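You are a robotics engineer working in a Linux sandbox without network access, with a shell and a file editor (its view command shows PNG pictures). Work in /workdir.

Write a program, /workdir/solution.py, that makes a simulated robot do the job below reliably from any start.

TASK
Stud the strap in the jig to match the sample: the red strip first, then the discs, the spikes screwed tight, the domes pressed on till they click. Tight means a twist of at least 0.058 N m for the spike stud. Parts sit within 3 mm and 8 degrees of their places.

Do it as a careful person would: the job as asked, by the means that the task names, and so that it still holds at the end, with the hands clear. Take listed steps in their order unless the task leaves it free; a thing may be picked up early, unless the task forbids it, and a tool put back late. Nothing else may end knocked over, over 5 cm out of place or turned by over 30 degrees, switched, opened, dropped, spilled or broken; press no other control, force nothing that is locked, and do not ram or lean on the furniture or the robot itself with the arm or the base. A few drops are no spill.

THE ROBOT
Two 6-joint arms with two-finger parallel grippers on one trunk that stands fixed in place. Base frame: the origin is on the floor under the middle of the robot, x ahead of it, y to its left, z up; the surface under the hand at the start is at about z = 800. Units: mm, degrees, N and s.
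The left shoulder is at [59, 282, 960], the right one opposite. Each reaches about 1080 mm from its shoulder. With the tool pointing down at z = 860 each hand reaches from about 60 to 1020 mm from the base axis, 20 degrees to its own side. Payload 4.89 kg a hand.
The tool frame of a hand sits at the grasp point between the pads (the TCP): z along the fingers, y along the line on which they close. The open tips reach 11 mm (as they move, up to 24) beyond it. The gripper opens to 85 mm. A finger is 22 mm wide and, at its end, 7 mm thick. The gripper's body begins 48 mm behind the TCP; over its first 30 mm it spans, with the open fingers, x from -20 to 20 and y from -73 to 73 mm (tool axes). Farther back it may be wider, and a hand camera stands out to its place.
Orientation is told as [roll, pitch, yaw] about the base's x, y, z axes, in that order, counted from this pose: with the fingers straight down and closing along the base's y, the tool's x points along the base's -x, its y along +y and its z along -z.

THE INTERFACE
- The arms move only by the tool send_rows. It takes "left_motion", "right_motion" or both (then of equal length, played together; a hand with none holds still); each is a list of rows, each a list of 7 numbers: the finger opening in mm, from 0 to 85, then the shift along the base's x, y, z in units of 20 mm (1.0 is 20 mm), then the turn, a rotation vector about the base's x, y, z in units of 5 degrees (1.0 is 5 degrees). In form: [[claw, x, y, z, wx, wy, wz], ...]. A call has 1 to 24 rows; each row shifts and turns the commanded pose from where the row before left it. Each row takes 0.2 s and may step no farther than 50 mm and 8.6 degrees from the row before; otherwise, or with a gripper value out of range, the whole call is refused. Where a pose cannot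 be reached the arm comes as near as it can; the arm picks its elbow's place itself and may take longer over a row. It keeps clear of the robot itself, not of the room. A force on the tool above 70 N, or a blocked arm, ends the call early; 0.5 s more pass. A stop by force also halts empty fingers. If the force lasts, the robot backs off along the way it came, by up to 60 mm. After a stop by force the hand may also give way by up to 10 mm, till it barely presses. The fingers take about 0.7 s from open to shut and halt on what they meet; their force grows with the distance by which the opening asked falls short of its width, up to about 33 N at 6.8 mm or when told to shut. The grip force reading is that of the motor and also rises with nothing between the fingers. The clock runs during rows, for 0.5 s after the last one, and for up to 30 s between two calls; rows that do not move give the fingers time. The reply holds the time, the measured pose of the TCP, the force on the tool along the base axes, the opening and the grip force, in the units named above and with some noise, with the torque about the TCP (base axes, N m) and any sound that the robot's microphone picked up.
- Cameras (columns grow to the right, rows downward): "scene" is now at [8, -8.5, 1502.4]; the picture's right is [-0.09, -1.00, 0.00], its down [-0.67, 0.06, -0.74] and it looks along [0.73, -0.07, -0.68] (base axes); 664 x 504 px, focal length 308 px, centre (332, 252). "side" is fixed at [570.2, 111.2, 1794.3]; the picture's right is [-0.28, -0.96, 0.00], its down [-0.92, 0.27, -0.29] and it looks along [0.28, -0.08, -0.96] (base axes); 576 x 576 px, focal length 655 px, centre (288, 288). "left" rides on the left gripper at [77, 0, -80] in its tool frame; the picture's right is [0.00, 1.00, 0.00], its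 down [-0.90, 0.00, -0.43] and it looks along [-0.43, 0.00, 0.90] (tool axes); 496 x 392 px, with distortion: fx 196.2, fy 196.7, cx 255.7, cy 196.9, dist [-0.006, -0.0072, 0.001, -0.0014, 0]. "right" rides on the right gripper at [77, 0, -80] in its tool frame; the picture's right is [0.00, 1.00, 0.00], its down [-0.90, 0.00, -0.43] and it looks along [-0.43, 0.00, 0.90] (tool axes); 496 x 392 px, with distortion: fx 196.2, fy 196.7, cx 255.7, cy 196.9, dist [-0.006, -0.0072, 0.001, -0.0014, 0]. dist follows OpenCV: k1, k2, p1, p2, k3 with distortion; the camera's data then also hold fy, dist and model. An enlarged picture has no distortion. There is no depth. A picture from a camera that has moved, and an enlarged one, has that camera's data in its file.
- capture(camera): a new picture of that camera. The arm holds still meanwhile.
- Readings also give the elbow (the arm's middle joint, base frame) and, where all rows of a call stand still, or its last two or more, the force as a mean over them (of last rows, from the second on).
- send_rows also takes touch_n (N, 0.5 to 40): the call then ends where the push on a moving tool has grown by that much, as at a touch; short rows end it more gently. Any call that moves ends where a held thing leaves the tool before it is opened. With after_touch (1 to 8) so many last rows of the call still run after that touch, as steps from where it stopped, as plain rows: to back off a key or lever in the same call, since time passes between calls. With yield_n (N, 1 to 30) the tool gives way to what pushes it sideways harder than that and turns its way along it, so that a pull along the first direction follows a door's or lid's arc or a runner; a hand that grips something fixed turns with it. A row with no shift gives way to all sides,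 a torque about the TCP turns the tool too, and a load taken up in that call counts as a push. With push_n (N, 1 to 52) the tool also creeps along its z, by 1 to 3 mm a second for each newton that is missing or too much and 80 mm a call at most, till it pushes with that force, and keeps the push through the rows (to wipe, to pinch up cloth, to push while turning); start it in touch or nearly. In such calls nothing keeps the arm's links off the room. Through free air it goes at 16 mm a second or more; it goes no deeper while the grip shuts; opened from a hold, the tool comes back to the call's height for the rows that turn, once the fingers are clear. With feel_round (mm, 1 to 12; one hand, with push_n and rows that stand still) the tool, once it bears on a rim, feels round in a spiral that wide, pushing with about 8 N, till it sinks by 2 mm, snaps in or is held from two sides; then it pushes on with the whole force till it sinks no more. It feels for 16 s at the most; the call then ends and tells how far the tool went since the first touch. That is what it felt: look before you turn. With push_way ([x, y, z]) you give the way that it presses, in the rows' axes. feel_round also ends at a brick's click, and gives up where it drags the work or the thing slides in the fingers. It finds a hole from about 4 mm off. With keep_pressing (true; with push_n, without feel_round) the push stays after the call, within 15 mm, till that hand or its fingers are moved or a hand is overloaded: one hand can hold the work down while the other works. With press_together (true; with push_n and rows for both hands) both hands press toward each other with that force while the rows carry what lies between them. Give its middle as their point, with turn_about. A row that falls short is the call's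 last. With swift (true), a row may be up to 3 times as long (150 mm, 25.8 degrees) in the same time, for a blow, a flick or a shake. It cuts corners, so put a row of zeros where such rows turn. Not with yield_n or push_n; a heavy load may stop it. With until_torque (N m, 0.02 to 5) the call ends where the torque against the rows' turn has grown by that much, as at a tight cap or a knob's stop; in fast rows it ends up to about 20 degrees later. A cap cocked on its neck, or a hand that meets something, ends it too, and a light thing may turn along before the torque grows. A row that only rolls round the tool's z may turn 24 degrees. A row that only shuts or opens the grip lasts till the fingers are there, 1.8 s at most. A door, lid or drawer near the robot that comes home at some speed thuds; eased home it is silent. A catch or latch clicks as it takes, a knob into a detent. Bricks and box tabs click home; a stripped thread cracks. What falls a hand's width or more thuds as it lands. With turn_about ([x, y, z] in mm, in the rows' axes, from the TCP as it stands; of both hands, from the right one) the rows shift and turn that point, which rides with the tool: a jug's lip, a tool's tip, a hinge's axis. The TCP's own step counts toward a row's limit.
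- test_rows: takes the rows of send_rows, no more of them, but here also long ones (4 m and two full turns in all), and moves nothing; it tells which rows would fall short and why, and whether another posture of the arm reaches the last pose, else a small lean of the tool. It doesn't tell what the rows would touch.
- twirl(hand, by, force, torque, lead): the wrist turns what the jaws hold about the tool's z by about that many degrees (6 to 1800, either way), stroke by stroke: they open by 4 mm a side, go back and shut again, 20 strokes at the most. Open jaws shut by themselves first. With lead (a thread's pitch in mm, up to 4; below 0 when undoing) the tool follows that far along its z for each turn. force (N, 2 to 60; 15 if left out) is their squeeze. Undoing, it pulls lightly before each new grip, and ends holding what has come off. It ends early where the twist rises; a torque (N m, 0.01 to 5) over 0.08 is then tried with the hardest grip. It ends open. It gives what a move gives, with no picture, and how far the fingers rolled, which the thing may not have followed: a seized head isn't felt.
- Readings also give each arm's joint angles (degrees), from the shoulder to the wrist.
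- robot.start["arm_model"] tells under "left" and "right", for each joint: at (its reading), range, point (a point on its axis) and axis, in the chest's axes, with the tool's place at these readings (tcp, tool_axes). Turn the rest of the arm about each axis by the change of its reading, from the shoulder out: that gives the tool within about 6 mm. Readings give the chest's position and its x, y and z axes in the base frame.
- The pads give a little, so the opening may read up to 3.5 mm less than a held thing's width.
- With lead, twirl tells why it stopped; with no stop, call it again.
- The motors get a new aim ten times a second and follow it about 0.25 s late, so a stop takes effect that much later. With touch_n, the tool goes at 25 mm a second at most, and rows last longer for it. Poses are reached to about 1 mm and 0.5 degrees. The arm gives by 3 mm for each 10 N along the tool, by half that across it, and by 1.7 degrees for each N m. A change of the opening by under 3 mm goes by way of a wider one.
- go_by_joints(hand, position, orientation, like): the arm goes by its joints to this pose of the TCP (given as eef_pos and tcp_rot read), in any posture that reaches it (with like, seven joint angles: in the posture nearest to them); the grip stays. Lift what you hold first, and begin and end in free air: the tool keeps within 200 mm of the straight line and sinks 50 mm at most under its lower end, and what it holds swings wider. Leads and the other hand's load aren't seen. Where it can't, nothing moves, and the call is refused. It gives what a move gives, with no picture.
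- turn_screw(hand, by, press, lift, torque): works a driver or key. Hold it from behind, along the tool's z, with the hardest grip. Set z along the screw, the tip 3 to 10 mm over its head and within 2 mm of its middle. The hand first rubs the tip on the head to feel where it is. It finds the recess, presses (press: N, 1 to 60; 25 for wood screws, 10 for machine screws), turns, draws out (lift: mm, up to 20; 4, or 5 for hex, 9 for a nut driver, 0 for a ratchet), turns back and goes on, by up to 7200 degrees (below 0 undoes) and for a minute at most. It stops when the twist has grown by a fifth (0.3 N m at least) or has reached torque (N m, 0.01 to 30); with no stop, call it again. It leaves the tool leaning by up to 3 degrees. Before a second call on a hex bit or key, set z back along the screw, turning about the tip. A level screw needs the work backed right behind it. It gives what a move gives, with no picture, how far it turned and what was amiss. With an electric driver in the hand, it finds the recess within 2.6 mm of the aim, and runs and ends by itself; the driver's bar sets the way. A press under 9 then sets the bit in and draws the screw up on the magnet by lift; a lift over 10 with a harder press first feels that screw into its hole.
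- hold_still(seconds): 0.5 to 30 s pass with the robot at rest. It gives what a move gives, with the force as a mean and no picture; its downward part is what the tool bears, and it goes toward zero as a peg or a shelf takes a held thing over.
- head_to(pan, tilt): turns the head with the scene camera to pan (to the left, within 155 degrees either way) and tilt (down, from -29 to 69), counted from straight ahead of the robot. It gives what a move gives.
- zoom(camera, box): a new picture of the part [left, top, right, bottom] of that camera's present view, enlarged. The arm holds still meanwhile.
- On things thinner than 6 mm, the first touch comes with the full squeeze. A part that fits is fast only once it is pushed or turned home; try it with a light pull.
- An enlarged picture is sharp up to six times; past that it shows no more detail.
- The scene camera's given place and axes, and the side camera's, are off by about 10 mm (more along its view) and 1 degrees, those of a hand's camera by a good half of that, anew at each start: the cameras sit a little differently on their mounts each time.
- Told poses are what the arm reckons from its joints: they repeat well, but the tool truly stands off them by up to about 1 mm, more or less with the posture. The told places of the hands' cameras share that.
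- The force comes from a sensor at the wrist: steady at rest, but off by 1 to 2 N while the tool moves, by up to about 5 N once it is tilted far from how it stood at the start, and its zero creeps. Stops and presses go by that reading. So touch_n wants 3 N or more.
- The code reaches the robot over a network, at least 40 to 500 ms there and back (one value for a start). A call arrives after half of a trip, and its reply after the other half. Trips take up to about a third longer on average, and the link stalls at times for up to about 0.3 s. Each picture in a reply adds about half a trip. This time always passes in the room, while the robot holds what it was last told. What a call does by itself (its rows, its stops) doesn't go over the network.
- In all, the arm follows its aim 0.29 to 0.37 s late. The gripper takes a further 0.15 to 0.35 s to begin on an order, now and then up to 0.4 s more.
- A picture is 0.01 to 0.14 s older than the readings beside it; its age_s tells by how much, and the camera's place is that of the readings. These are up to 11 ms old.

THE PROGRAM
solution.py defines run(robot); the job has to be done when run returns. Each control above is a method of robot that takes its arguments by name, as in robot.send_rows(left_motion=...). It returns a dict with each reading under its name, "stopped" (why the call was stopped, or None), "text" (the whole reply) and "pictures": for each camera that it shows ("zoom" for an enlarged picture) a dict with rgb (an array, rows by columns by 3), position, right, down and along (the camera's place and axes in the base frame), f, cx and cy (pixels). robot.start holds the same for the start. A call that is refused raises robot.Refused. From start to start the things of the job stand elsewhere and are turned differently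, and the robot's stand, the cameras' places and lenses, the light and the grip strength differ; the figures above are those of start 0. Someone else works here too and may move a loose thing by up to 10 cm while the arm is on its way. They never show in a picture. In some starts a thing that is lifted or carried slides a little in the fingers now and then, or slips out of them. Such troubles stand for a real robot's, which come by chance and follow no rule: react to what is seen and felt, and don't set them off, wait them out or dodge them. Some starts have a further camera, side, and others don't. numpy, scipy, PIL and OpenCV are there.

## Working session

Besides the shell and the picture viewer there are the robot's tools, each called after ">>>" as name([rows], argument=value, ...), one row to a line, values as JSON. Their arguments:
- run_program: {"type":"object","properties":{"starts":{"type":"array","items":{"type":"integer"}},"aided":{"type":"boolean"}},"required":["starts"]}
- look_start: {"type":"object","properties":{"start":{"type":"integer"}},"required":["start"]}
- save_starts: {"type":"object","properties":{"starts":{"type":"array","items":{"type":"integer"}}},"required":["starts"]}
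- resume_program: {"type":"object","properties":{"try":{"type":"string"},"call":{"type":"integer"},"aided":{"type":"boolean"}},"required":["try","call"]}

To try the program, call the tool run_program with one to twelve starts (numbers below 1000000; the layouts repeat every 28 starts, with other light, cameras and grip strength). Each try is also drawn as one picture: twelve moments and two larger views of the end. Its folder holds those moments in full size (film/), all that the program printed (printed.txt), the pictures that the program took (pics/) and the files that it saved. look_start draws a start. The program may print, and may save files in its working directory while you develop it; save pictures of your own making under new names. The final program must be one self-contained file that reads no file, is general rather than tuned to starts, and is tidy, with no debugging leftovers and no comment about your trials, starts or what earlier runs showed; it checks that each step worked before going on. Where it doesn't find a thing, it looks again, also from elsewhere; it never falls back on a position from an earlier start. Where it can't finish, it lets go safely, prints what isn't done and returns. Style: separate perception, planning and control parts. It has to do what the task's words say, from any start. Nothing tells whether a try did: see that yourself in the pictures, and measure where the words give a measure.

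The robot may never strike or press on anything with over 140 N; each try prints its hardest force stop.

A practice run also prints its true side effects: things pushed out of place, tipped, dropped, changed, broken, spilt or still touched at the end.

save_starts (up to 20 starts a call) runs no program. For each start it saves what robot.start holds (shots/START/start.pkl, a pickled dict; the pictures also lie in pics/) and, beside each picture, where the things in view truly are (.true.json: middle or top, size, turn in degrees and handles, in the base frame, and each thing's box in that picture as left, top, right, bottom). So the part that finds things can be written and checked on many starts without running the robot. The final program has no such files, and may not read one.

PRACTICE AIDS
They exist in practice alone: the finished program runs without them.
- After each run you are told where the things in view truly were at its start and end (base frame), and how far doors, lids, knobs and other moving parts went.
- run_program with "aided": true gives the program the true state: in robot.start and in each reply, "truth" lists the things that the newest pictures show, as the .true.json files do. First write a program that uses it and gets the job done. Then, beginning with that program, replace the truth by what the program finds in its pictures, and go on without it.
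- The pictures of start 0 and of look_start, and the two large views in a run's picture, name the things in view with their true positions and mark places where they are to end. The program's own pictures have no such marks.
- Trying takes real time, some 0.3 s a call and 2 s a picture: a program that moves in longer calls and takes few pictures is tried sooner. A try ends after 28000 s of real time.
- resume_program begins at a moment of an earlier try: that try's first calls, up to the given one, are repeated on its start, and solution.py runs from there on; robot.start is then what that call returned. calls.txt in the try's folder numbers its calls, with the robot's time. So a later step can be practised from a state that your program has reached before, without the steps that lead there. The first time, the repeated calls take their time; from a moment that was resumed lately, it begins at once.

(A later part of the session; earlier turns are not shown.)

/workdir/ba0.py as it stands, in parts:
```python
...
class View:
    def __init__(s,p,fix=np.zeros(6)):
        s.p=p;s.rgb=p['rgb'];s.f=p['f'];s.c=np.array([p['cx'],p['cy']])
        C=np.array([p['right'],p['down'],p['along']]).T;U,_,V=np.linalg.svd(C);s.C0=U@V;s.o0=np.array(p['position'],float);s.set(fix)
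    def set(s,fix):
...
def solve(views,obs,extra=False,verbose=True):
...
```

View /workdir/v/a.png

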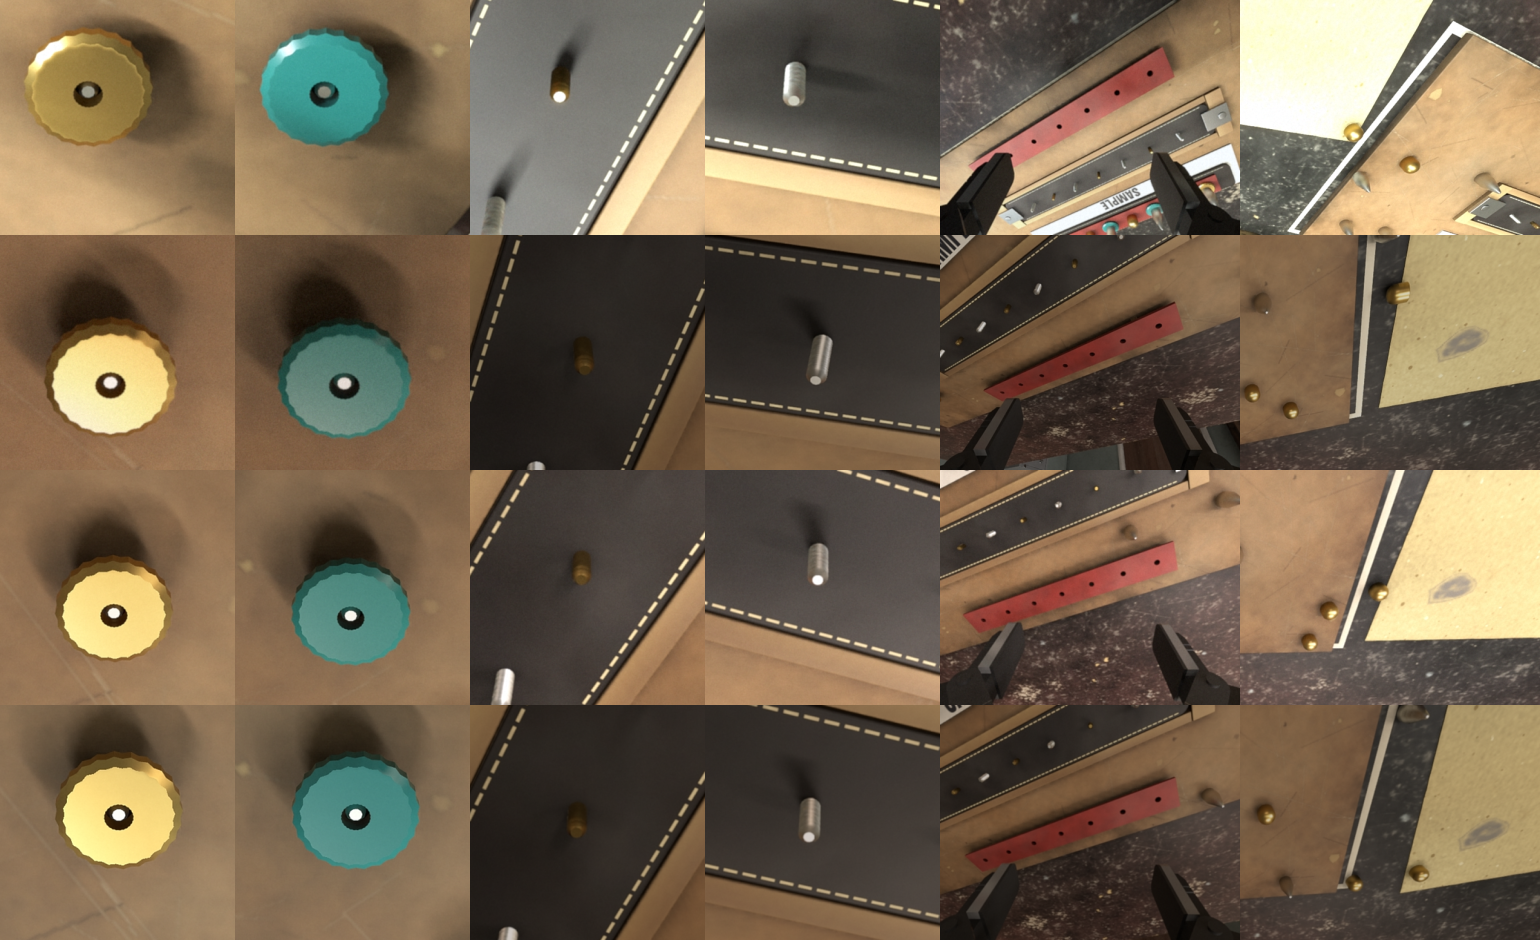

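```bash
mkdir -p /workdir/src; cd /workdir; cat > src/a_head.py <<'EOF'
"""Stud the strap in the jig to match the sample.

Perception finds the parts by fitting their outlines to pictures of the hand
cameras, planning picks arm poses within reach, and control moves the hands.
The job at the end of the file ties the three together and checks each step.
Units are mm, degrees and N, in the robot's base frame unless said otherwise.
"""
import itertools
from dataclasses import dataclass, field
from functools import cached_property

import cv2
import numpy as np
from scipy.optimize import least_squares
from scipy.spatial.transform import Rotation

X_AXIS, Y_AXIS, UP = np.eye(3)


class Setback(Exception):
    """A step did not work out; the message says how."""


# ---------------------------------------------------------------- geometry

def unit(vector):
    return np.asarray(vector, float) / np.linalg.norm(vector)


def flat(vector):
    """The horizontal part of a vector."""
    return np.array([vector[0], vector[1], 0.0])


def gap(a, b):
    """Horizontal distance between two points."""
    return float(np.hypot(a[0] - b[0], a[1] - b[1]))


def turn(axis, degrees):
    return Rotation.from_rotvec(unit(axis) * degrees, degrees=True).as_matrix()


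def turn_by(rotation_vector):
    return Rotation.from_rotvec(rotation_vector, degrees=True).as_matrix()


def turn_between(start, end):
    """Rotation vector that takes one orientation to another."""
    return Rotation.from_matrix(end @ start.T).as_rotvec(degrees=True)


def bearing(vector):
    return float(np.degrees(np.arctan2(vector[1], vector[0])))


def direction(heading, tilt=90.0):
    """Unit vector that is tilted from the vertical toward a heading."""
    h, t = np.radians([heading, tilt])
    return np.array([np.sin(t) * np.cos(h), np.sin(t) * np.sin(h), np.cos(t)])


def angle_between(a, b):
    return float(np.degrees(np.arccos(np.clip(unit(a) @ unit(b), -1, 1))))


def upright(heading=0.0, tilt=0.0):
    """Axes whose z is direction(heading, tilt)."""
    return turn(UP, heading) @ turn(Y_AXIS, tilt)


@dataclass(frozen=True, eq=False)
class Pose:
    """An origin and three axes (the columns)."""
    origin: np.ndarray
    axes: np.ndarray = field(default_factory=lambda: np.eye(3))

    @property
    def z(self):
        return self.axes[:, 2]

    @property
    def tilt(self):
        return angle_between(self.z, UP)

    def to_world(self, points):
        return np.asarray(points, float) @ self.axes.T + self.origin

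    def to_local(self, points):
        return (np.asarray(points, float) - self.origin) @ self.axes

    def inverse(self):
        return Pose(-self.origin @ self.axes, self.axes.T)

    def shifted(self, offset):
        return Pose(self.origin + offset, self.axes)

    def turned(self, rotation, pivot):
        return Pose(pivot + rotation @ (self.origin - pivot), rotation @ self.axes)

    def __matmul__(self, other):
        return Pose(self.to_world(other.origin), self.axes @ other.axes)


EOF
cat > src/b_shapes.py <<'EOF'
# ---------------------------------------------------------------- the things

PITCH = 34.0            # between the posts
POST_COUNT = 7
STRAP_TOP = 4.0         # heights above the board's face
POST_TOP = {"spike": 16.0, "dome": 13.0}
BOARD_HALF = (305.0, 118.0)
BOARD_THICKNESS = 8.7


def ring(radius, height, count=40):
    angles = np.arange(count) * 2 * np.pi / count
    return np.column_stack([radius * np.cos(angles), radius * np.sin(angles), np.full(count, height)])


@dataclass(frozen=True, eq=False)
class Shape:
    """A convex body that stands on its origin, with round rims on flat faces."""
    name: str
    hull: np.ndarray
    rims: tuple = ()    # (centre, radius, +1 on a top face or -1 on a bottom face)

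    @classmethod
    def lathed(cls, name, profile, rims=()):
        hull = np.vstack([ring(radius, height) for radius, height in profile])
        return cls(name, hull, tuple((UP * height, radius, side) for radius, height, side in rims))

    @cached_property
    def height(self):
        return float(self.hull[:, 2].max())

    @cached_property
    def width(self):
        return float(np.ptp(self.hull[:, 1]))

    def middle(self, pose):
        return pose.origin + pose.z * self.height / 2

    def lowest(self, pose):
        return float(pose.to_world(self.hull)[:, 2].min())

    def resting(self, point, axes):
        """The pose with these axes whose middle is over a point of the ground."""
        pose = Pose(point - axes[:, 2] * self.height / 2, axes)
        return pose.shifted(UP * (point[2] - self.lowest(pose)))


def post_shape(name, height):
    return Shape.lathed(name, [(2.0, 0.0), (2.0, height - 1.5), (1.05, height)], [(1.05, height, 1)])


SPIKE = Shape.lathed("spike", [(6.0, 0.0), (6.0, 10.0), (1.3, 25.0), (0.7, 26.0)], [(2.25, 0.0, -1)])
DOME = Shape.lathed("dome", [(7.0, 0.0)] + [(7 * np.cos(a), 7 + 6.6 * np.sin(a)) for a in np.linspace(0, 1.5, 7)],
                    [(2.25, 0.0, -1)])
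DISC = Shape.lathed("disc", [(11.8, 0.0), (11.8, 2.5), (10.3, 4.0)], [(2.75, 4.0, 1)])
STRIP = Shape("strip", np.array(list(itertools.product((-120.0, 120.0), (-15.0, 15.0), (0.0, 3.0)))),
              tuple((np.array([PITCH * k, 0.0, 3.0]), 2.75, 1) for k in range(-3, 4)))
POSTS = {kind: post_shape(kind + " post", top - STRAP_TOP) for kind, top in POST_TOP.items()}

# The ways in which a loose stud can rest: its tilts, and how many headings to try for each.
REST_POSES = {SPIKE: ((0, 1), (8, 8), (90, 28), (107, 28)), DOME: ((0, 1), (90, 16), (180, 1))}


EOF
cat > src/c_percep.py <<'EOF'
# ---------------------------------------------------------------- perception

class Picture:
    """A picture without distortion, and where its camera was."""

    def __init__(self, data, mount_error=Pose(np.zeros(3))):
        self.rgb = np.ascontiguousarray(data["rgb"][..., :3])
        self.focal = float(data["f"])
        self.centre = np.array([data["cx"], data["cy"]]) - 0.5
        axes = Rotation.from_matrix(np.column_stack([data["right"], data["down"], data["along"]]))
        self.told = Pose(np.array(data["position"], float), axes.as_matrix())
        self.camera = self.told @ mount_error
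        self._edge_fields = {}

    def project(self, points):
        local = self.camera.to_local(points)
        return local[..., :2] / np.maximum(local[..., 2:], 1.0) * self.focal + self.centre

    def rays(self, pixels):
        slopes = (pixels - self.centre) / self.focal
        rays = np.concatenate([slopes, np.ones_like(slopes[..., :1])], -1) @ self.camera.axes.T
        return rays / np.linalg.norm(rays, axis=-1, keepdims=True)

    def on_level(self, pixels, z):
        """Where the rays of pixels meet a horizontal plane."""
        rays = self.rays(np.asarray(pixels, float))
        return self.camera.origin + rays * (z - self.camera.origin[2]) / np.minimum(rays[..., 2:], -1e-3)

    def scale(self, point):
        """Pixels for each mm at a point."""
        return self.focal / max(self.camera.to_local(point)[2], 1.0)

    def contains(self, pixels, margin=0):
        size = np.array(self.rgb.shape[1::-1])
        return np.all((pixels >= margin) & (pixels <= size - 1 - margin), axis=-1)

    def sample(self, pixels, image=None):
        pixels = np.asarray(pixels, np.float32)
        return cv2.remap(self.smooth if image is None else image, pixels[..., 0], pixels[..., 1],
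                         cv2.INTER_LINEAR, borderMode=cv2.BORDER_REPLICATE)

    @cached_property
    def smooth(self):
        return cv2.GaussianBlur(self.rgb.astype(np.float32), (0, 0), 0.8)

    def edge_field(self, spread=0.0):
        """Crisp edges as complex numbers: twice their normal's angle, nearly whatever their contrast."""
        spread = round(spread * 2) / 2
        if spread not in self._edge_fields:
            if spread:
                sharp = self.edge_field()
                blurred = cv2.GaussianBlur(np.dstack([sharp.real, sharp.imag]), (0, 0), spread)
                edges = (blurred[..., 0] + 1j * blurred[..., 1]) * np.hypot(1.0, spread / 1.5)
            else:
                gradient = cv2.Scharr(self.smooth, -1, 1, 0) / 32 + 1j * cv2.Scharr(self.smooth, -1, 0, 1) / 32
                energy = (np.abs(gradient) ** 2).sum(-1)
                edges = (gradient ** 2).sum(-1) / (energy + 2 * cv2.GaussianBlur(energy, (0, 0), 3.5) + 0.3)
            self._edge_fields[spread] = edges.astype(np.complex64)
        return self._edge_fields[spread]


def resample_loop(points, pixels, step):
    """Evenly spaced points of a closed curve, with their normals in the picture."""
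    points, pixels = np.vstack([points, points[:1]]), np.vstack([pixels, pixels[:1]])
    sides = np.diff(pixels, axis=0)
    lengths = np.hypot(*sides.T) + 1e-9
    ends = np.cumsum(lengths)
    count = max(int(ends[-1] / step), 6)
    along = (np.arange(count) + 0.5) * ends[-1] / count
    side = np.searchsorted(ends, along)
    back = ((ends[side] - along) / lengths[side])[:, None]
    return points[side + 1] * (1 - back) + points[side] * back, sides[side, ::-1] * [1, -1] / lengths[side, None]


def outline(shape, pose, picture, step):
    """Points on the edges that a shape shows in a picture (about step mm apart), and their normals."""
    step *= picture.scale(pose.origin)
    hull = pose.to_world(shape.hull)
    pixels = picture.project(hull)
    order = cv2.convexHull(pixels.astype(np.float32), returnPoints=False)[:, 0]
    loops = [resample_loop(hull[order], pixels[order], step)]
    sight = unit(pose.to_local(picture.camera.origin))
    for centre, radius, side in shape.rims:
        if side * sight[2] > 0.3:
            rim = pose.to_world(centre + ring(radius, 0.0, 24))
            loops.append(resample_loop(rim, picture.project(rim), step / 2))
    return tuple(np.vstack(part) for part in zip(*loops))


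def edge_weights(normals):
    """What an edge field is multiplied with to tell how well it agrees with these normals."""
    return ((normals[:, 0] - 1j * normals[:, 1]) ** 2).astype(np.complex64)


def agreement(shape, pose, pictures, visible=None):
    """For each picture, how much of the outline lies on edges: about 0 by chance, 0.5 at best."""
    scores = []
    for picture in pictures:
        points, normals = outline(shape, pose, picture, 0.7)
        pixels = picture.project(points)
        keep = picture.contains(pixels, 2) & (visible(points, picture) if visible else True)
        if keep.sum() < 0.25 * len(keep):
            scores.append(0.0)
            continue
        columns, rows = np.rint(pixels[keep]).astype(int).T
        scores.append(float((picture.edge_field(0.5)[rows, columns] * edge_weights(normals[keep])).real.mean()))
    return np.array(scores)


def agreement_map(shape, pose, pictures, shifts, spread, visible=None):
    """The mean agreement for many small shifts of one pose, tolerant by spread mm."""
    total = np.zeros(len(shifts))
    middle = shape.middle(pose)
    for picture in pictures:
        points, normals = outline(shape, pose, picture, 2.2 * spread)
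        if visible:
            keep = visible(points, picture)
            points, normals = points[keep], normals[keep]
        edges = picture.edge_field(spread * picture.scale(middle))
        offsets = np.rint(picture.project(points) - picture.project(middle)).astype(np.int32)
        centres = np.rint(picture.project(middle + shifts)).astype(np.int32)
        columns, rows = (centres[:, None, k] + offsets[:, k] for k in (0, 1))
        inside = (columns >= 0) & (columns < edges.shape[1]) & (rows >= 0) & (rows < edges.shape[0])
        values = edges.take(rows * edges.shape[1] + columns, mode="clip") * inside
        total += (values @ edge_weights(normals)).real / max(len(points), 1)
    return total / len(pictures)


def nearest_edges(picture, pixels, normals, reach):
    """How far along each normal the nearest clear edge lies (pixels), and how clear it is."""
    steps = np.arange(-np.ceil(reach) - 1.5, np.ceil(reach) + 1.6, 0.5)
    line = pixels[:, None] + steps[None, :, None] * normals[:, None]
    tangents = (normals[:, ::-1] * [1, -1])[:, None]
    profile = sum(picture.sample(line + k * tangents) for k in (-1.2, 0.0, 1.2)) / 3
    slope = np.linalg.norm(profile[:, 2:] - profile[:, :-2], axis=-1)
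    before, here, after, offsets = slope[:, :-2], slope[:, 1:-1], slope[:, 2:], steps[2:-2]
    merit = np.sqrt(here) * ((here >= before) & (here > after)) * np.exp(-(offsets / reach) ** 2)
    best = np.arange(len(pixels)), merit.argmax(1)
    fraction = (before[best] - after[best]) / np.minimum(2 * (before[best] + after[best] - 2 * here[best]), -1e-6)
    clarity = (merit[best] > 0) * here[best] / (here[best] + 3.0)
    return offsets[best[1]] + 0.5 * np.clip(fraction, -0.5, 0.5), clarity


def fit_outline(shape, pose, pictures, freedom, reaches=(1.2, 0.9, 0.7, 0.5, 0.4, 0.3), visible=None):
    """Move a pose until its outline lies on the pictures' edges.

    freedom tells how far it may well be off: three shifts (mm) and three turns (degrees).
    """
    stiffness = np.diag(1.0 / np.maximum(freedom, 1e-3) ** 2)
    moved = np.zeros(6)
    for reach in reaches:
        pivot = shape.middle(pose)
        normal_matrix, pull = stiffness.copy(), -stiffness @ moved
        for picture in pictures:
            scale = picture.scale(pivot)
            points, normals = outline(shape, pose, picture, max(0.5, 1.5 / scale))
            pixels = picture.project(points)
            offsets, clarity = nearest_edges(picture, pixels, normals, max(reach * scale, 1.5))
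            clarity = clarity * picture.contains(pixels, 4) * (visible(points, picture) if visible else 1.0)
            by_shift = np.column_stack([((picture.project(points + 0.1 * axis) - pixels) * normals).sum(1)
                                        for axis in np.eye(3)]) / (0.1 * scale)
            slopes = np.hstack([by_shift, np.radians(np.cross(points - pivot, by_shift))])
            offsets = offsets / scale
            weights = clarity / (1 + (offsets / (0.5 * reach)) ** 2) / 0.3 ** 2
            normal_matrix += slopes.T @ (slopes * weights[:, None])
            pull += slopes.T @ (weights * offsets)
        step = np.linalg.solve(normal_matrix, pull)
        moved += step
        pose = pose.turned(turn_by(step[3:]), pivot).shifted(step[:3])
    return pose


def grid(half, step, heights=(0.0,)):
    """Shifts that cover a square."""
    line = np.arange(-half, half + 1e-6, step)
    return np.array(list(itertools.product(line, line, heights)))


@dataclass(eq=False)
class Sighting:
    shape: Shape
    pose: Pose
    score: float

    @property
    def middle(self):
        return self.shape.middle(self.pose)


def rest_axes(shape):
    return [upright(360.0 * k / count, tilt) for tilt, count in REST_POSES[shape] for k in range(count)]


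def refine_stud(shape, pose, pictures):
    pose = fit_outline(shape, pose, pictures, (2, 2, 1, 8, 8, 15), (1.6, 1.3, 1.0, 0.8, 0.6, 0.5, 0.4, 0.3))
    return Sighting(shape, pose, float(agreement(shape, pose, pictures).mean()))


def apart(sightings, distance):
    """The best sightings, no two of them closer than the distance."""
    kept = []
    for sighting in sorted(sightings, key=lambda s: -s.score):
        if all(gap(sighting.middle, other.middle) > distance for other in kept):
            kept.append(sighting)
    return kept


def search_studs(pictures, centre, half, ground, shapes=(SPIKE, DOME), most=14):
    """Studs that rest in a square, likeliest first; ground gives the height under points."""
    tiles = int(np.ceil(half / 24))
    reach = half / tiles
    guesses = []
    for offset in grid(half - reach, 2 * reach):
        places = centre + offset + grid(reach, 1.0)
        places[:, 2] = ground(places)
        anchor = np.append((centre + offset)[:2], places[:, 2].mean())
        for shape in shapes:
            for axes in rest_axes(shape):
                pose = shape.resting(anchor, axes)
                scores = agreement_map(shape, pose, pictures, places - anchor, 0.7)
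                for _ in range(2):
                    best = scores.argmax()
                    guesses.append(Sighting(shape, pose.shifted(places[best] - anchor), scores[best]))
                    scores[np.linalg.norm(places - places[best], axis=1) < 10] = -1
    refined = []
    for spot in apart(guesses, 9)[:most]:
        for shape in shapes:
            rivals = [g for g in guesses if g.shape is shape and gap(g.middle, spot.middle) <= 9]
            rivals.sort(key=lambda g: -g.score)
            refined += [refine_stud(shape, rival.pose, pictures) for rival in rivals[:3]]
    return apart(refined, 10)


EOF
cat > dev.py <<'EOF'
import glob,pickle,time,sys
def source(): return ''.join(open(f).read() for f in sorted(glob.glob('/workdir/src/*.py')))
exec(compile(source(),'src','exec'))
np.set_printoptions(precision=2,suppress=True,linewidth=220)
def tthings(r,name):
    T=r['truth'];T=T if isinstance(T,list) else T['things']
    return [t for t in T if name in t['name']]
def load(s):
    D=pickle.load(open(f'/workdir/data/{s}.pkl','rb'))
    def pic(p):
        x=D['fix'][p['side']];p=dict(p);p['cx']+=.5;p['cy']+=.5
        q=Picture(p,Pose(x[:3],turn_by(x[3:])));q.d=p;return q
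    D['pics']=lambda t:[pic(p) for p in D['shots'] if t in p['tag']]
    c=np.array(tthings(D['start'],'red leather')[0]['centre']);d=np.mean([x['centre'] for x in tthings(D['start'],'concho')],0)
    e=np.array([0,np.sign(d[1]-c[1]),0.]);n=np.cross(UP,e);o=c-80*n;o[2]=809
    D['board']=Pose(o,np.column_stack([e,n,UP]))
    return D
def draw(pic,items,crop=None,size=240,gamma=.7):
    im=(255*(pic.rgb/255.)**gamma).astype(np.uint8)
    if crop is not None:
        c=pic.project(crop[0]);h=crop[1]*pic.scale(crop[0]);k=size/(2*h);M=np.array([[k,0,size/2-k*c[0]],[0,k,size/2-k*c[1]]])
        im=cv2.warpAffine(im,M,(size,size),flags=cv2.INTER_CUBIC)
    else: M=np.eye(3)[:2]
    for sh,po in items:
        for u in pic.project(outline(sh,po,pic,1.5)[0]):
            u=M@[*u,1];cv2.circle(im,(int(u[0]*16),int(u[1]*16)),10,(0,255,0),-1,cv2.LINE_AA,4)
    return im
def sheet(ims,cols,out='/workdir/v/a.png'):
    ims=list(ims);h=max(i.shape[0] for i in ims);w=max(i.shape[1] for i in ims)
    ims=[cv2.copyMakeBorder(i,0,h-i.shape[0],0,w-i.shape[1],0) for i in ims]
    ims+=[np.zeros_like(ims[0])]*(-len(ims)%cols)
    cv2.imwrite(out,np.vstack([np.hstack(ims[i:i+cols]) for i in range(0,len(ims),cols)])[...,::-1])
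EOF
cat > t3.py <<'EOF'
from dev import *
ims=[]
for s in (3,4,6,11,17,19,21,22):
    D=load(s);P=D['pics']('stud');B=D['board']
    ground=lambda p:np.where((np.abs(B.to_local(p)[:,:2])<BOARD_HALF).all(1),809.2,800.8)
    for i,t in enumerate(tthings(D['start'],' stud')):
        ps=P[3*i:3*i+3];t0=time.time()
        r=search_studs(ps,np.array(t['centre'])+[3,-2,0],10,ground,most=2)
        b=r[0];print(s,t['name'][:5],t['tilt'],'->',b.shape.name,round(b.pose.tilt,1),b.middle-t['centre'],'low %.2f'%b.shape.lowest(b.pose),agreement(b.shape,b.pose,ps),[round(x.score,2) for x in r[1:]],'%.1fs'%(time.time()-t0))
        if t['tilt']>0 or i in(0,4): ims.append(draw(ps[0],[(b.shape,b.pose)],(b.middle,16),200))
sheet(ims[:28],7)
EOF
python3 t3.py
```

```text
3 spike 0 -> spike 1.0 [0.05 0.22 1.19] low 810.09 [0.27 0.33 0.36] [0.04] 0.7s
3 spike 0 -> spike 0.9 [-0.11  0.44  1.33] low 810.23 [0.36 0.29 0.34] [0.05] 0.5s
3 spike 0 -> spike 0.9 [0.28 0.21 0.67] low 809.58 [0.26 0.25 0.34] [0.08] 0.6s
3 spike 0 -> spike 0.9 [-0.1   0.17  1.54] low 810.44 [0.29 0.27 0.29] [0.12] 0.7s
3 dome  0 -> dome 9.5 [0.83 1.35 0.48] low 800.62 [0.32 0.28 0.19] [0.08] 0.4s
3 dome  90 -> dome 90.7 [0.47 0.23 0.55] low 800.56 [0.36 0.36 0.4 ] [] 0.5s
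3 dome  0 -> dome 7.5 [0.23 0.27 1.18] low 809.53 [0.37 0.4  0.33] [0.03] 0.4s
4 spike 8 -> spike 7.7 [0.48 0.43 0.39] low 800.70 [0.24 0.3  0.32] [0.09] 0.5s
4 spike 0 -> spike 1.0 [0.21 0.38 0.63] low 809.53 [0.37 0.31 0.26] [] 0.5s
4 spike 0 -> spike 0.9 [0.44 0.57 0.59] low 800.50 [0.32 0.34 0.28] [0.13] 0.5s
4 spike 0 -> spike 0.2 [0.23 0.44 0.39] low 809.37 [0.37 0.39 0.32] [] 0.8s
4 dome  0 -> dome 5.1 [ 0.41  0.19 -0.1 ] low 808.51 [0.36 0.39 0.3 ] [0.06] 0.4s
4 dome  0 -> dome 7.3 [0.5  0.15 0.57] low 808.95 [0.32 0.38 0.33] [] 0.8s
4 dome  102 -> dome 101.3 [0.55 0.7  0.68] low 800.69 [0.35 0.29 0.39] [0.09] 0.6s
6 spike 107 -> spike 108.9 [-0.16  0.74  2.23] low 802.11 [0.39 0.21 0.35] [0.15] 1.2s
6 spike 0 -> spike 1.0 [0.05 1.08 2.66] low 803.56 [0.36 0.31 0.34] [0.08] 1.1s
6 spike 0 -> spike 1.0 [-0.34  0.57  2.52] low 802.41 [0.27 0.36 0.35] [0.1] 0.8s
6 spike 107 -> spike 107.8 [-0.39  0.41  2.09] low 802.19 [0.42 0.3  0.44] [0.07] 0.8s
6 dome  0 -> dome 7.3 [-0.07  0.26  2.07] low 810.45 [0.3  0.37 0.39] [0.06] 0.5s
6 dome  0 -> dome 5.5 [-0.16  0.24  1.82] low 810.38 [0.3  0.32 0.32] [] 0.4s
6 dome  0 -> dome 4.6 [-0.55  0.49  2.91] low 802.58 [0.23 0.38 0.29] [0.08] 0.6s
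11 spike 0 -> spike 0.4 [-0.22 -0.47 -0.74] low 808.22 [0.41 0.32 0.42] [] 0.6s
11 spike 107 -> spike 107.4 [-0.81 -0.46  0.54] low 800.71 [0.39 0.2  0.3 ] [] 0.5s
11 spike 0 -> spike 0.3 [-0.21 -0.56 -1.11] low 807.85 [0.32 0.34 0.36] [0.07] 0.5s
11 spike 90 -> spike 97.3 [-0.75 -0.45 -0.37] low 800.07 [0.37 0.37 0.33] [] 0.5s
11 dome  0 -> dome 2.8 [-0.32 -0.54 -0.54] low 808.34 [0.25 0.46 0.43] [] 0.5s
11 dome  0 -> dome 1.7 [-0.56  0.08  0.  ] low 801.01 [0.47 0.41 0.33] [0.07] 0.5s
11 dome  0 -> dome 3.2 [-0.04 -0.47 -0.31] low 808.52 [0.47 0.47 0.45] [0.08, 0.06] 0.5s
17 spike 0 -> spike 0.6 [-0.41 -0.26  0.89] low 809.83 [0.34 0.26 0.28] [0.09] 0.5s
17 spike 92 -> spike 92.4 [-0.22 -1.06  1.35] low 801.49 [0.33 0.38 0.26] [0.15] 0.5s
17 spike 0 -> spike 1.0 [-0.38 -0.26  1.02] low 809.92 [0.37 0.25 0.33] [] 0.5s
17 spike 0 -> spike 0.6 [-0.41 -0.36  1.46] low 801.40 [0.23 0.32 0.32] [0.09] 0.7s
17 dome  90 -> dome 90.8 [-0.99 -0.27  1.4 ] low 801.39 [0.39 0.36 0.4 ] [] 0.4s
17 dome  0 -> dome 5.9 [-0.31 -0.33  1.53] low 810.06 [0.34 0.39 0.34] [0.15] 0.4s
17 dome  0 -> dome 6.9 [-0.11 -0.33  1.35] low 809.77 [0.41 0.39 0.33] [0.06] 0.4s
19 spike 0 -> spike 0.7 [ 0.1 -1.5  1.3] low 810.22 [0.39 0.31 0.31] [0.11] 0.6s
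19 spike 0 -> spike 1.0 [ 0.3  -1.11  0.09] low 799.98 [0.36 0.32 0.25] [0.09] 0.4s
19 spike 0 -> spike 1.8 [ 0.02 -1.39  0.27] low 809.08 [0.27 0.23 0.26] [0.13] 0.5s
19 spike 0 -> spike 2.3 [ 0.18 -1.38  0.56] low 809.32 [0.27 0.27 0.29] [0.07] 0.4s
19 dome  0 -> dome 5.1 [ 0.33 -1.86  0.64] low 809.25 [0.32 0.36 0.33] [0.06] 0.5s
19 dome  0 -> dome 5.1 [-0.25 -1.68  1.89] low 801.51 [0.34 0.3  0.27] [0.13] 0.4s
19 dome  0 -> dome 6.4 [ 0.56 -1.77  0.79] low 809.26 [0.31 0.38 0.43] [0.06] 0.6s
21 spike 0 -> spike 0.5 [ 0.29 -0.22 -0.22] low 799.73 [0.37 0.35 0.3 ] [0.03] 0.5s
21 spike 0 -> spike 0.3 [ 0.38 -0.29 -0.29] low 808.68 [0.4  0.41 0.34] [0.1] 0.5s
21 spike 0 -> spike 0.2 [ 0.06 -0.24 -0.19] low 808.79 [0.43 0.36 0.29] [0.1] 0.4s
21 spike 0 -> spike 0.4 [ 0.5  -0.27 -0.55] low 808.41 [0.33 0.35 0.39] [] 0.6s
21 dome  0 -> dome 4.3 [0.24 0.08 0.22] low 800.92 [0.47 0.46 0.37] [0.05] 1.0s
21 dome  0 -> dome 4.1 [ 0.53 -0.16 -0.11] low 808.61 [0.43 0.46 0.44] [0.08] 0.5s
21 dome  0 -> dome 4.1 [ 0.62 -0.93 -0.62] low 799.10 [0.33 0.32 0.35] [0.04] 0.5s
22 spike 0 -> spike 0.7 [-0.24  0.55 -0.28] low 808.65 [0.38 0.26 0.26] [0.09] 0.5s
22 spike 0 -> spike 0.9 [-0.16  0.54 -0.21] low 808.70 [0.38 0.32 0.34] [0.1] 0.4s
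22 spike 0 -> spike 1.3 [ 0.11  0.42 -0.63] low 808.24 [0.33 0.33 0.3 ] [] 0.3s
22 spike 0 -> spike 0.4 [-0.21  0.92  0.41] low 801.37 [0.38 0.37 0.41] [] 0.8s
22 dome  0 -> dome 3.7 [ 0.17  0.18 -0.26] low 808.51 [0.4  0.37 0.43] [0.06] 0.5s
22 dome  180 -> dome 178.1 [-0.81  0.48 -0.39] low 799.81 [0.48 0.39 0.28] [] 0.4s
22 dome  0 -> dome 86.4 [-6.67 -4.24  0.08] low 808.67 [0.09 0.16 0.12] [] 0.5s
```

View /workdir/v/a.png

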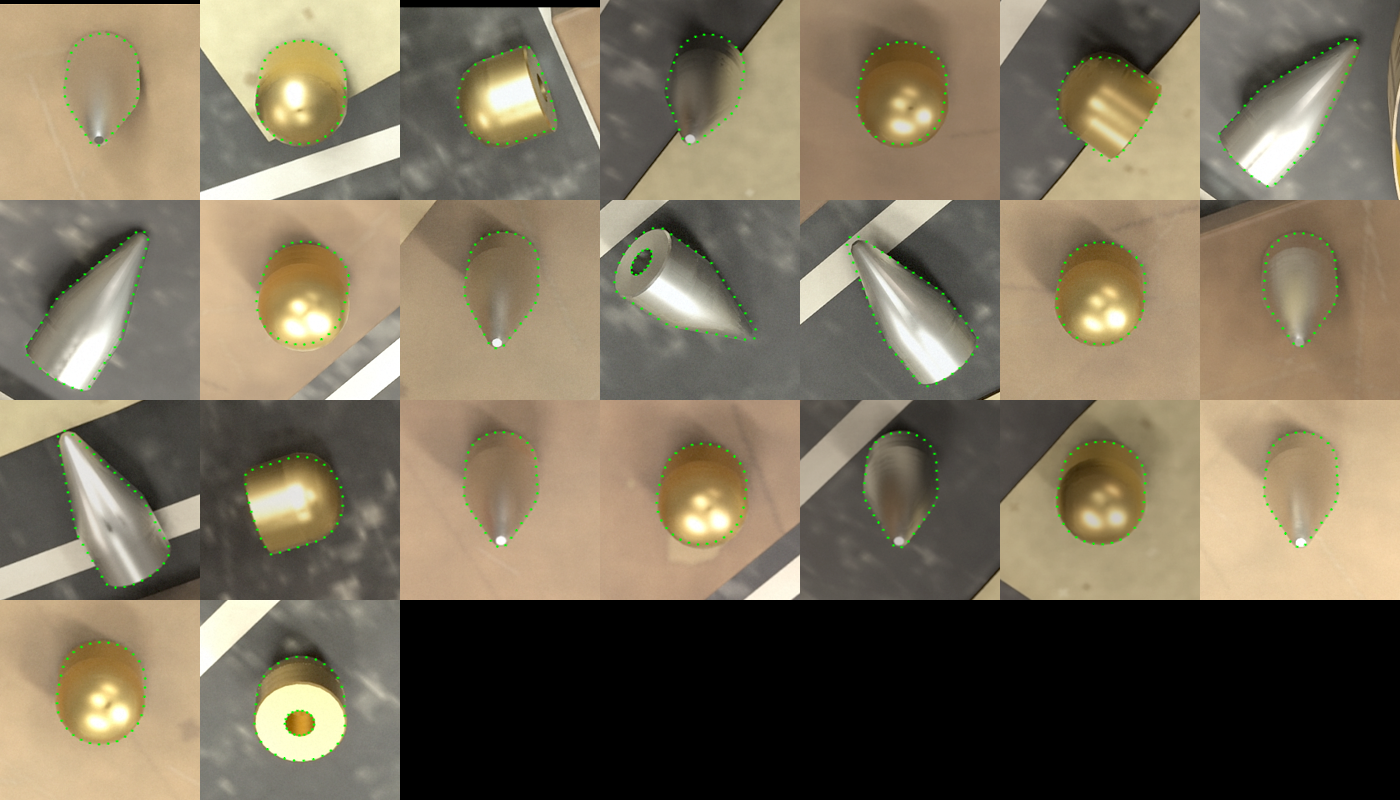

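```bash
cd /workdir; cat > t4.py <<'EOF'
from dev import *
from scipy.optimize import minimize
cases={'spike':[],'dome':[],'disc':[],'sp':[],'dp':[]}
for s in (3,4,17,19,21,22):
    D=load(s);P=D['pics']('stud');B=D['board']
    ground=lambda p:np.where((np.abs(B.to_local(p)[:,:2])<BOARD_HALF).all(1),809.2,800.8)
    for i,t in enumerate(tthings(D['start'],' stud')):
        if not(t['tilt']>20 or i in(0,5)): continue
        ps=P[3*i:3*i+3];b=search_studs(ps,np.array(t['centre']),4,ground,most=1)[0]
        if b.score>.2: cases[b.shape.name].append((ps,b.pose if t['tilt'] else Pose(b.middle-UP*b.shape.height/2),t['tilt']>0))
    def loc(sh,ps,p):
        g=grid(3,.5,(-1,0,1,2));pose=Pose(p);return pose.shifted(g[agreement_map(sh,pose,ps,g,.4).argmax()])
    C=D['pics']('concho');
    for ps in (C[:2],C[2:]): cases['disc'].append((ps,loc(DISC,ps,ps[0].d['target']-[0,0,2]),False))
    C=D['pics']('post')
    for j in range(4):
        ps=C[2*j:2*j+2];k=('dp','sp')[j%2];cases[k].append((ps,loc(POSTS[('dome','spike')[j%2]],ps,ps[0].d['target']-[0,0,8]),False))
mk={'spike':(lambda x:Shape.lathed('s',[(x[0],0),(x[0],x[1]),(x[2],x[3]),(x[4],26)],[(x[5],0,-1)]),[6,10,1.3,25,.7,2.25]),
'dome':(lambda x:Shape.lathed('d',[(x[0],0)]+[(x[0]*np.cos(a),x[1]+x[2]*np.sin(a)) for a in np.linspace(0,1.5,7)],[(x[3],0,-1)]),[7,8,5.6,2.25]),
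'disc':(lambda x:Shape.lathed('d',[(x[0],0),(x[0],x[1]),(x[2],4)],[(x[3],4,1)]),[11.8,2.5,10.3,2.75]),
'sp':(lambda x:Shape.lathed('p',[(x[0],0),(x[0],x[1]-x[2]),(x[3],x[1])],[(x[3],x[1],1)]),[2,12,1.5,1.05]),
'dp':(lambda x:Shape.lathed('p',[(x[0],0),(x[0],x[1]-x[2]),(x[3],x[1])],[(x[3],x[1],1)]),[2,9,1.5,1.05])}
for k,(f,x0) in mk.items():
    x=np.array(x0,float);cs=cases[k]
    for it in range(6):
        sh=f(x);cs=[(ps,fit_outline(sh,po,ps,(2,2,2,*([8]*3 if fr else [.01]*3)),(.8,.5,.4,.3)),fr) for ps,po,fr in cs]
        # one joint Gauss-Newton step with the shifts eliminated
        H=np.eye(len(x))*3;g=np.zeros(len(x))
        for ps,po,fr in cs:
            A=[];b=[]
            for p in ps:
                pts,n=outline(sh,po,p,.4);px=p.project(pts);sc=p.scale(po.origin);off,cl=nearest_edges(p,px,n,(.6 if it<3 else .35)*sc);off/=sc
                J=[]
                for j in range(len(x)):
                    q,m=outline(f(x+.05*np.eye(len(x))[j]),po,p,.1);qx=p.project(q);i=np.linalg.norm(px[:,None]-qx[None],axis=2).argmin(1)
                    J.append(((qx[i]-px)*m[i]).sum(1)*np.sign((m[i]*n).sum(1))/sc/.05)
                J+=[((p.project(pts+.1*a)-px)*n).sum(1)/sc/.1 for a in np.eye(3)]
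                w=np.sqrt(cl/(1+(off/.2)**2));A.append(np.array(J).T*w[:,None]);b.append(off*w)
            A=np.vstack(A);b=np.concatenate(b);Q=np.linalg.qr(A[:,-3:])[0];A2=A[:,:-3]-Q@(Q.T@A[:,:-3]);H+=A2.T@A2;g+=A2.T@b
        x+=np.linalg.solve(H,g)
    print(k,len(cs),x,np.mean([agreement(sh,po,ps).mean() for ps,po,fr in cs]).round(3),np.array([po.origin[2] for ps,po,fr in cs if not fr]))
    if k in('sp','dp','disc'): print(np.array([agreement(sh,po,ps).mean() for ps,po,fr in cs]),np.array([po.origin[:2]-ps[0].d['target'][:2] for ps,po,fr in cs]).T)
EOF
python3 t4.py
```

```text
spike 7 [ 6.19  9.75  1.65 24.05  0.5   2.17] 0.37 [810.34 809.93 810.41 799.79 808.86]
dome 8 [7.12 7.85 5.89 2.33] 0.409 [809.68 810.12 801.33 808.53]
disc 12 [11.72  3.13 10.12  2.72] 0.386 [817.26 817.62 819.39 819.12 818.05 817.78 818.27 818.05 817.17 817.59 816.59 818.28]
[0.37 0.38 0.32 0.41 0.37 0.44 0.39 0.47 0.32 0.36 0.33 0.48] [[-0.77 -0.87 -0.11  0.12 -0.57 -0.42 -0.08 -0.02  0.87  0.66  1.08  0.34]
 [-0.91 -0.84 -0.84 -0.84 -0.7  -0.51 -0.72 -0.53  0.3   0.31 -0.89 -0.48]]
sp 12 [ 2.03 11.96  1.74  1.02] 0.468 [813.62 814.05 813.44 815.16 813.74 813.88 813.83 814.64 812.87 814.06 813.38 813.97]
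[0.45 0.45 0.43 0.47 0.33 0.51 0.5  0.54 0.5  0.42 0.53 0.48] [[-1.05  0.09  0.37  0.24 -0.59  0.1   0.01 -0.06  0.28  0.19 -0.05  0.6 ]
 [-1.08  0.5   0.31 -0.72 -0.79 -0.33 -1.41 -0.71 -0.14  0.52  0.7  -0.23]]
dp 12 [1.89 9.06 1.87 1.12] 0.477 [813.52 814.4  813.66 815.06 813.89 813.75 814.02 814.04 812.46 814.29 813.04 814.09]
[0.47 0.49 0.49 0.49 0.34 0.48 0.46 0.51 0.45 0.54 0.48 0.52] [[-1.11 -0.1   0.18  0.21 -0.91  0.15 -0.06  0.05  0.32  0.35 -0.16  0.59]
 [-0.87  0.41  0.42 -0.83 -0.76 -0.2  -1.41 -0.57 -0.37  0.3   0.44 -0.35]]
```

```bash
cd /workdir; python3 - <<'EOF'
import re
s=open('src/b_shapes.py').read()
s=s.replace('[(6.0, 0.0), (6.0, 10.0), (1.3, 25.0), (0.7, 26.0)]','[(6.1, 0.0), (6.1, 10.0), (1.5, 24.4), (0.7, 26.0)]')
s=s.replace('[(7.0, 0.0)] + [(7 * np.cos(a), 7 + 6.6 * np.sin(a))','[(7.1, 0.0)] + [(7.1 * np.cos(a), 7.9 + 5.8 * np.sin(a))')
s=s.replace('[(11.8, 0.0), (11.8, 2.5), (10.3, 4.0)]','[(11.7, 0.0), (11.7, 3.0), (10.2, 4.0)]')
s=s.replace('height - 1.5','height - 1.8')
open('src/b_shapes.py','w').write(s)
EOF
cat > t5.py <<'EOF'
from dev import *
for s in map(int,sys.argv[1:]):
    D=load(s);P=D['pics']('survey');B=D['board'];t0=time.time()
    ground=lambda p:np.where((np.abs(B.to_local(p)[:,:2])<BOARD_HALF).all(1),809.2,800.8)
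    found=[]
    for T in {tuple(p.d['target']) for p in P}:
        ps=[p for p in P if tuple(p.d['target'])==T]
        found+=search_studs(ps,np.array(T),90,ground)
    found=apart(found,10);tr=tthings(D['start'],' stud');out=[]
    for f in found[:13]:
        m=[t for t in tr if gap(t['centre'],f.middle)<5]
        out.append('%.2f%s'%(f.score,('*'+('' if m[0]['name'].startswith(f.shape.name) and abs(m[0]['tilt']-f.pose.tilt)<20 else '?')) if m else '(%s%d %d,%d)'%(f.shape.name[0],f.pose.tilt,*B.to_local(f.middle)[:2])))
    print(s,'%.0fs'%(time.time()-t0),' '.join(out),'MISSED',[(t['name'],t['tilt'],B.to_local(t['centre'])) for t in tr if not any(gap(t['centre'],f.middle)<5 for f in found[:13])])
EOF
export OMP_NUM_THREADS=1; python3 t5.py 3 4 6 11 & python3 t5.py 17 19 21 22; wait
```

```text
17 20s 0.42* 0.35* 0.31* 0.29* 0.29(d91 -149,21) 0.28* 0.26* 0.25* 0.23(s88 -172,-145) 0.22(d14 -406,55) 0.22(s91 -136,-94) 0.22(s108 -311,-95) 0.22(s82 -312,-44) MISSED []
19 19s 0.42* 0.40* 0.39* 0.38* 0.35* 0.29(d79 -147,-21) 0.27* 0.24(s92 -133,-88) 0.24* 0.23(s87 -355,113) 0.23(s90 -99,62) 0.23(s88 -95,-44) 0.23(s98 -134,-44) MISSED []
21 20s 0.41* 0.35* 0.34* 0.32* 0.30* 0.23(s91 -87,64) 0.22(d95 -149,-18) 0.21(s103 -99,-41) 0.21*? 0.21(s87 -110,-115) 0.21(s101 -100,64) 0.21(s92 -250,-117) 0.21(s102 -110,-42) MISSED [('dome stud', 0, array([-323.,  110.,   -2.]))]
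22 22s 0.39* 0.31*? 0.30* 0.28* 0.26* 0.25* 0.24* 0.23(s8 -103,-83) 0.22(s86 -93,62) 0.22(d95 -150,-19) 0.21(s95 -250,124) 0.21(s89 -193,-155) 0.21(s88 -202,-165) MISSED []
3 20s 0.51* 0.44* 0.43* 0.39* 0.37* 0.35* 0.25* 0.24(d91 -146,21) 0.24(s83 -366,2) 0.23(d86 -132,-75) 0.23(s87 -420,-187) 0.23(s92 -170,-145) 0.22(s89 -135,-94) MISSED []
4 19s 0.37* 0.32* 0.30* 0.26* 0.25* 0.22* 0.21(d90 -150,-22) 0.20(d88 -402,51) 0.20(s106 -382,117) 0.20(s84 -403,116) 0.19(s110 -113,-43) 0.19(s92 -128,-44) 0.19(s108 -101,-43) MISSED [('spike stud', 0, array([-236.,  -26.,   13.]))]
6 20s 0.43* 0.38* 0.27(d90 -148,-21) 0.24* 0.24* 0.24* 0.24(s92 -102,-197) 0.24* 0.23(s92 -94,61) 0.23(s90 -408,93) 0.22(s96 -136,-88) 0.22(s90 -82,63) 0.21(s92 -121,-42) MISSED [('spike stud', 0, array([-321.,  -90.,    4.]))]
11 23s 0.43* 0.35* 0.31* 0.30* 0.29* 0.20(s98 -127,125) 0.20(s87 -125,-115) 0.20(s105 -103,-116) 0.20(s91 -88,61) 0.20(s87 -101,61) 0.19(s95 -169,125) 0.19(s92 -191,-153) 0.18(s90 -229,124) MISSED [('spike stud', 0, array([-256.,  -21.,   13.])), ('spike stud', 90, array([-326.,   23.,   -3.]))]
```

```bash
cd /workdir; cat > t6.py <<'EOF'
from dev import *
ims=[]
for s,q in((21,[-323,110]),(4,[-236,-26]),(6,[-321,-90]),(11,[-256,-21]),(11,[-326,23])):
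    D=load(s);P=D['pics']('survey');B=D['board']
    t=min(tthings(D['start'],' stud'),key=lambda t:gap(B.to_local(t['centre']),q));c=np.array(t['centre'])
    T=min({tuple(p.d['target']) for p in P},key=lambda T:gap(T,c));ps=[p for p in P if tuple(p.d['target'])==T]
    ground=lambda p:np.where((np.abs(B.to_local(p)[:,:2])<BOARD_HALF).all(1),809.2,800.8)
    b=search_studs(ps,c,3,ground,most=1)[0];print(s,b.shape.name,b.pose.tilt,b.middle-c,agreement(b.shape,b.pose,ps),[p.project(c).round() for p in ps],[round(p.scale(c),1) for p in ps])
    ims+=[draw(p,[],(c,25),170) for p in ps]
    for p in ps:
        q=Picture(p.d);q.camera=p.camera;q.rgb=np.repeat((np.abs(p.edge_field())*400).clip(0,255).astype(np.uint8)[...,None],3,2);ims.append(draw(q,[],(c,25),170,1))
sheet(ims,6)
EOF
python3 t6.py
```

```text
21 spike 104.56369748899448 [-1.32 -1.33 -1.76] [0.12 0.13 0.12] [array([192., 296.]), array([239., 268.]), array([288., 291.])] [np.float64(1.6), np.float64(1.7), np.float64(1.7)]
4 spike 0.2866596403726816 [0.41 0.19 0.18] [0.   0.39 0.  ] [array([458., -42.]), array([340.,  36.]), array([221., -35.])] [np.float64(2.8), np.float64(2.7), np.float64(2.8)]
6 spike 1.935054584602868 [-0.62  1.78  1.77] [0.18 0.26 0.24] [array([202., 265.]), array([221., 253.]), array([244., 262.])] [np.float64(1.8), np.float64(1.9), np.float64(1.8)]
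11 dome 4.559838692195051 [ 1.55 -1.66 -7.68] [0.26 0.22 0.  ] [array([128.,  50.]), array([37., 98.]), array([-61.,  34.])] [np.float64(2.5), np.float64(2.5), np.float64(2.6)]
11 spike 105.67058483479975 [-0.09  3.27  0.34] [0.28 0.15 0.08] [array([246., 145.]), array([222., 151.]), array([200., 133.])] [np.float64(2.1), np.float64(2.2), np.float64(2.1)]
```

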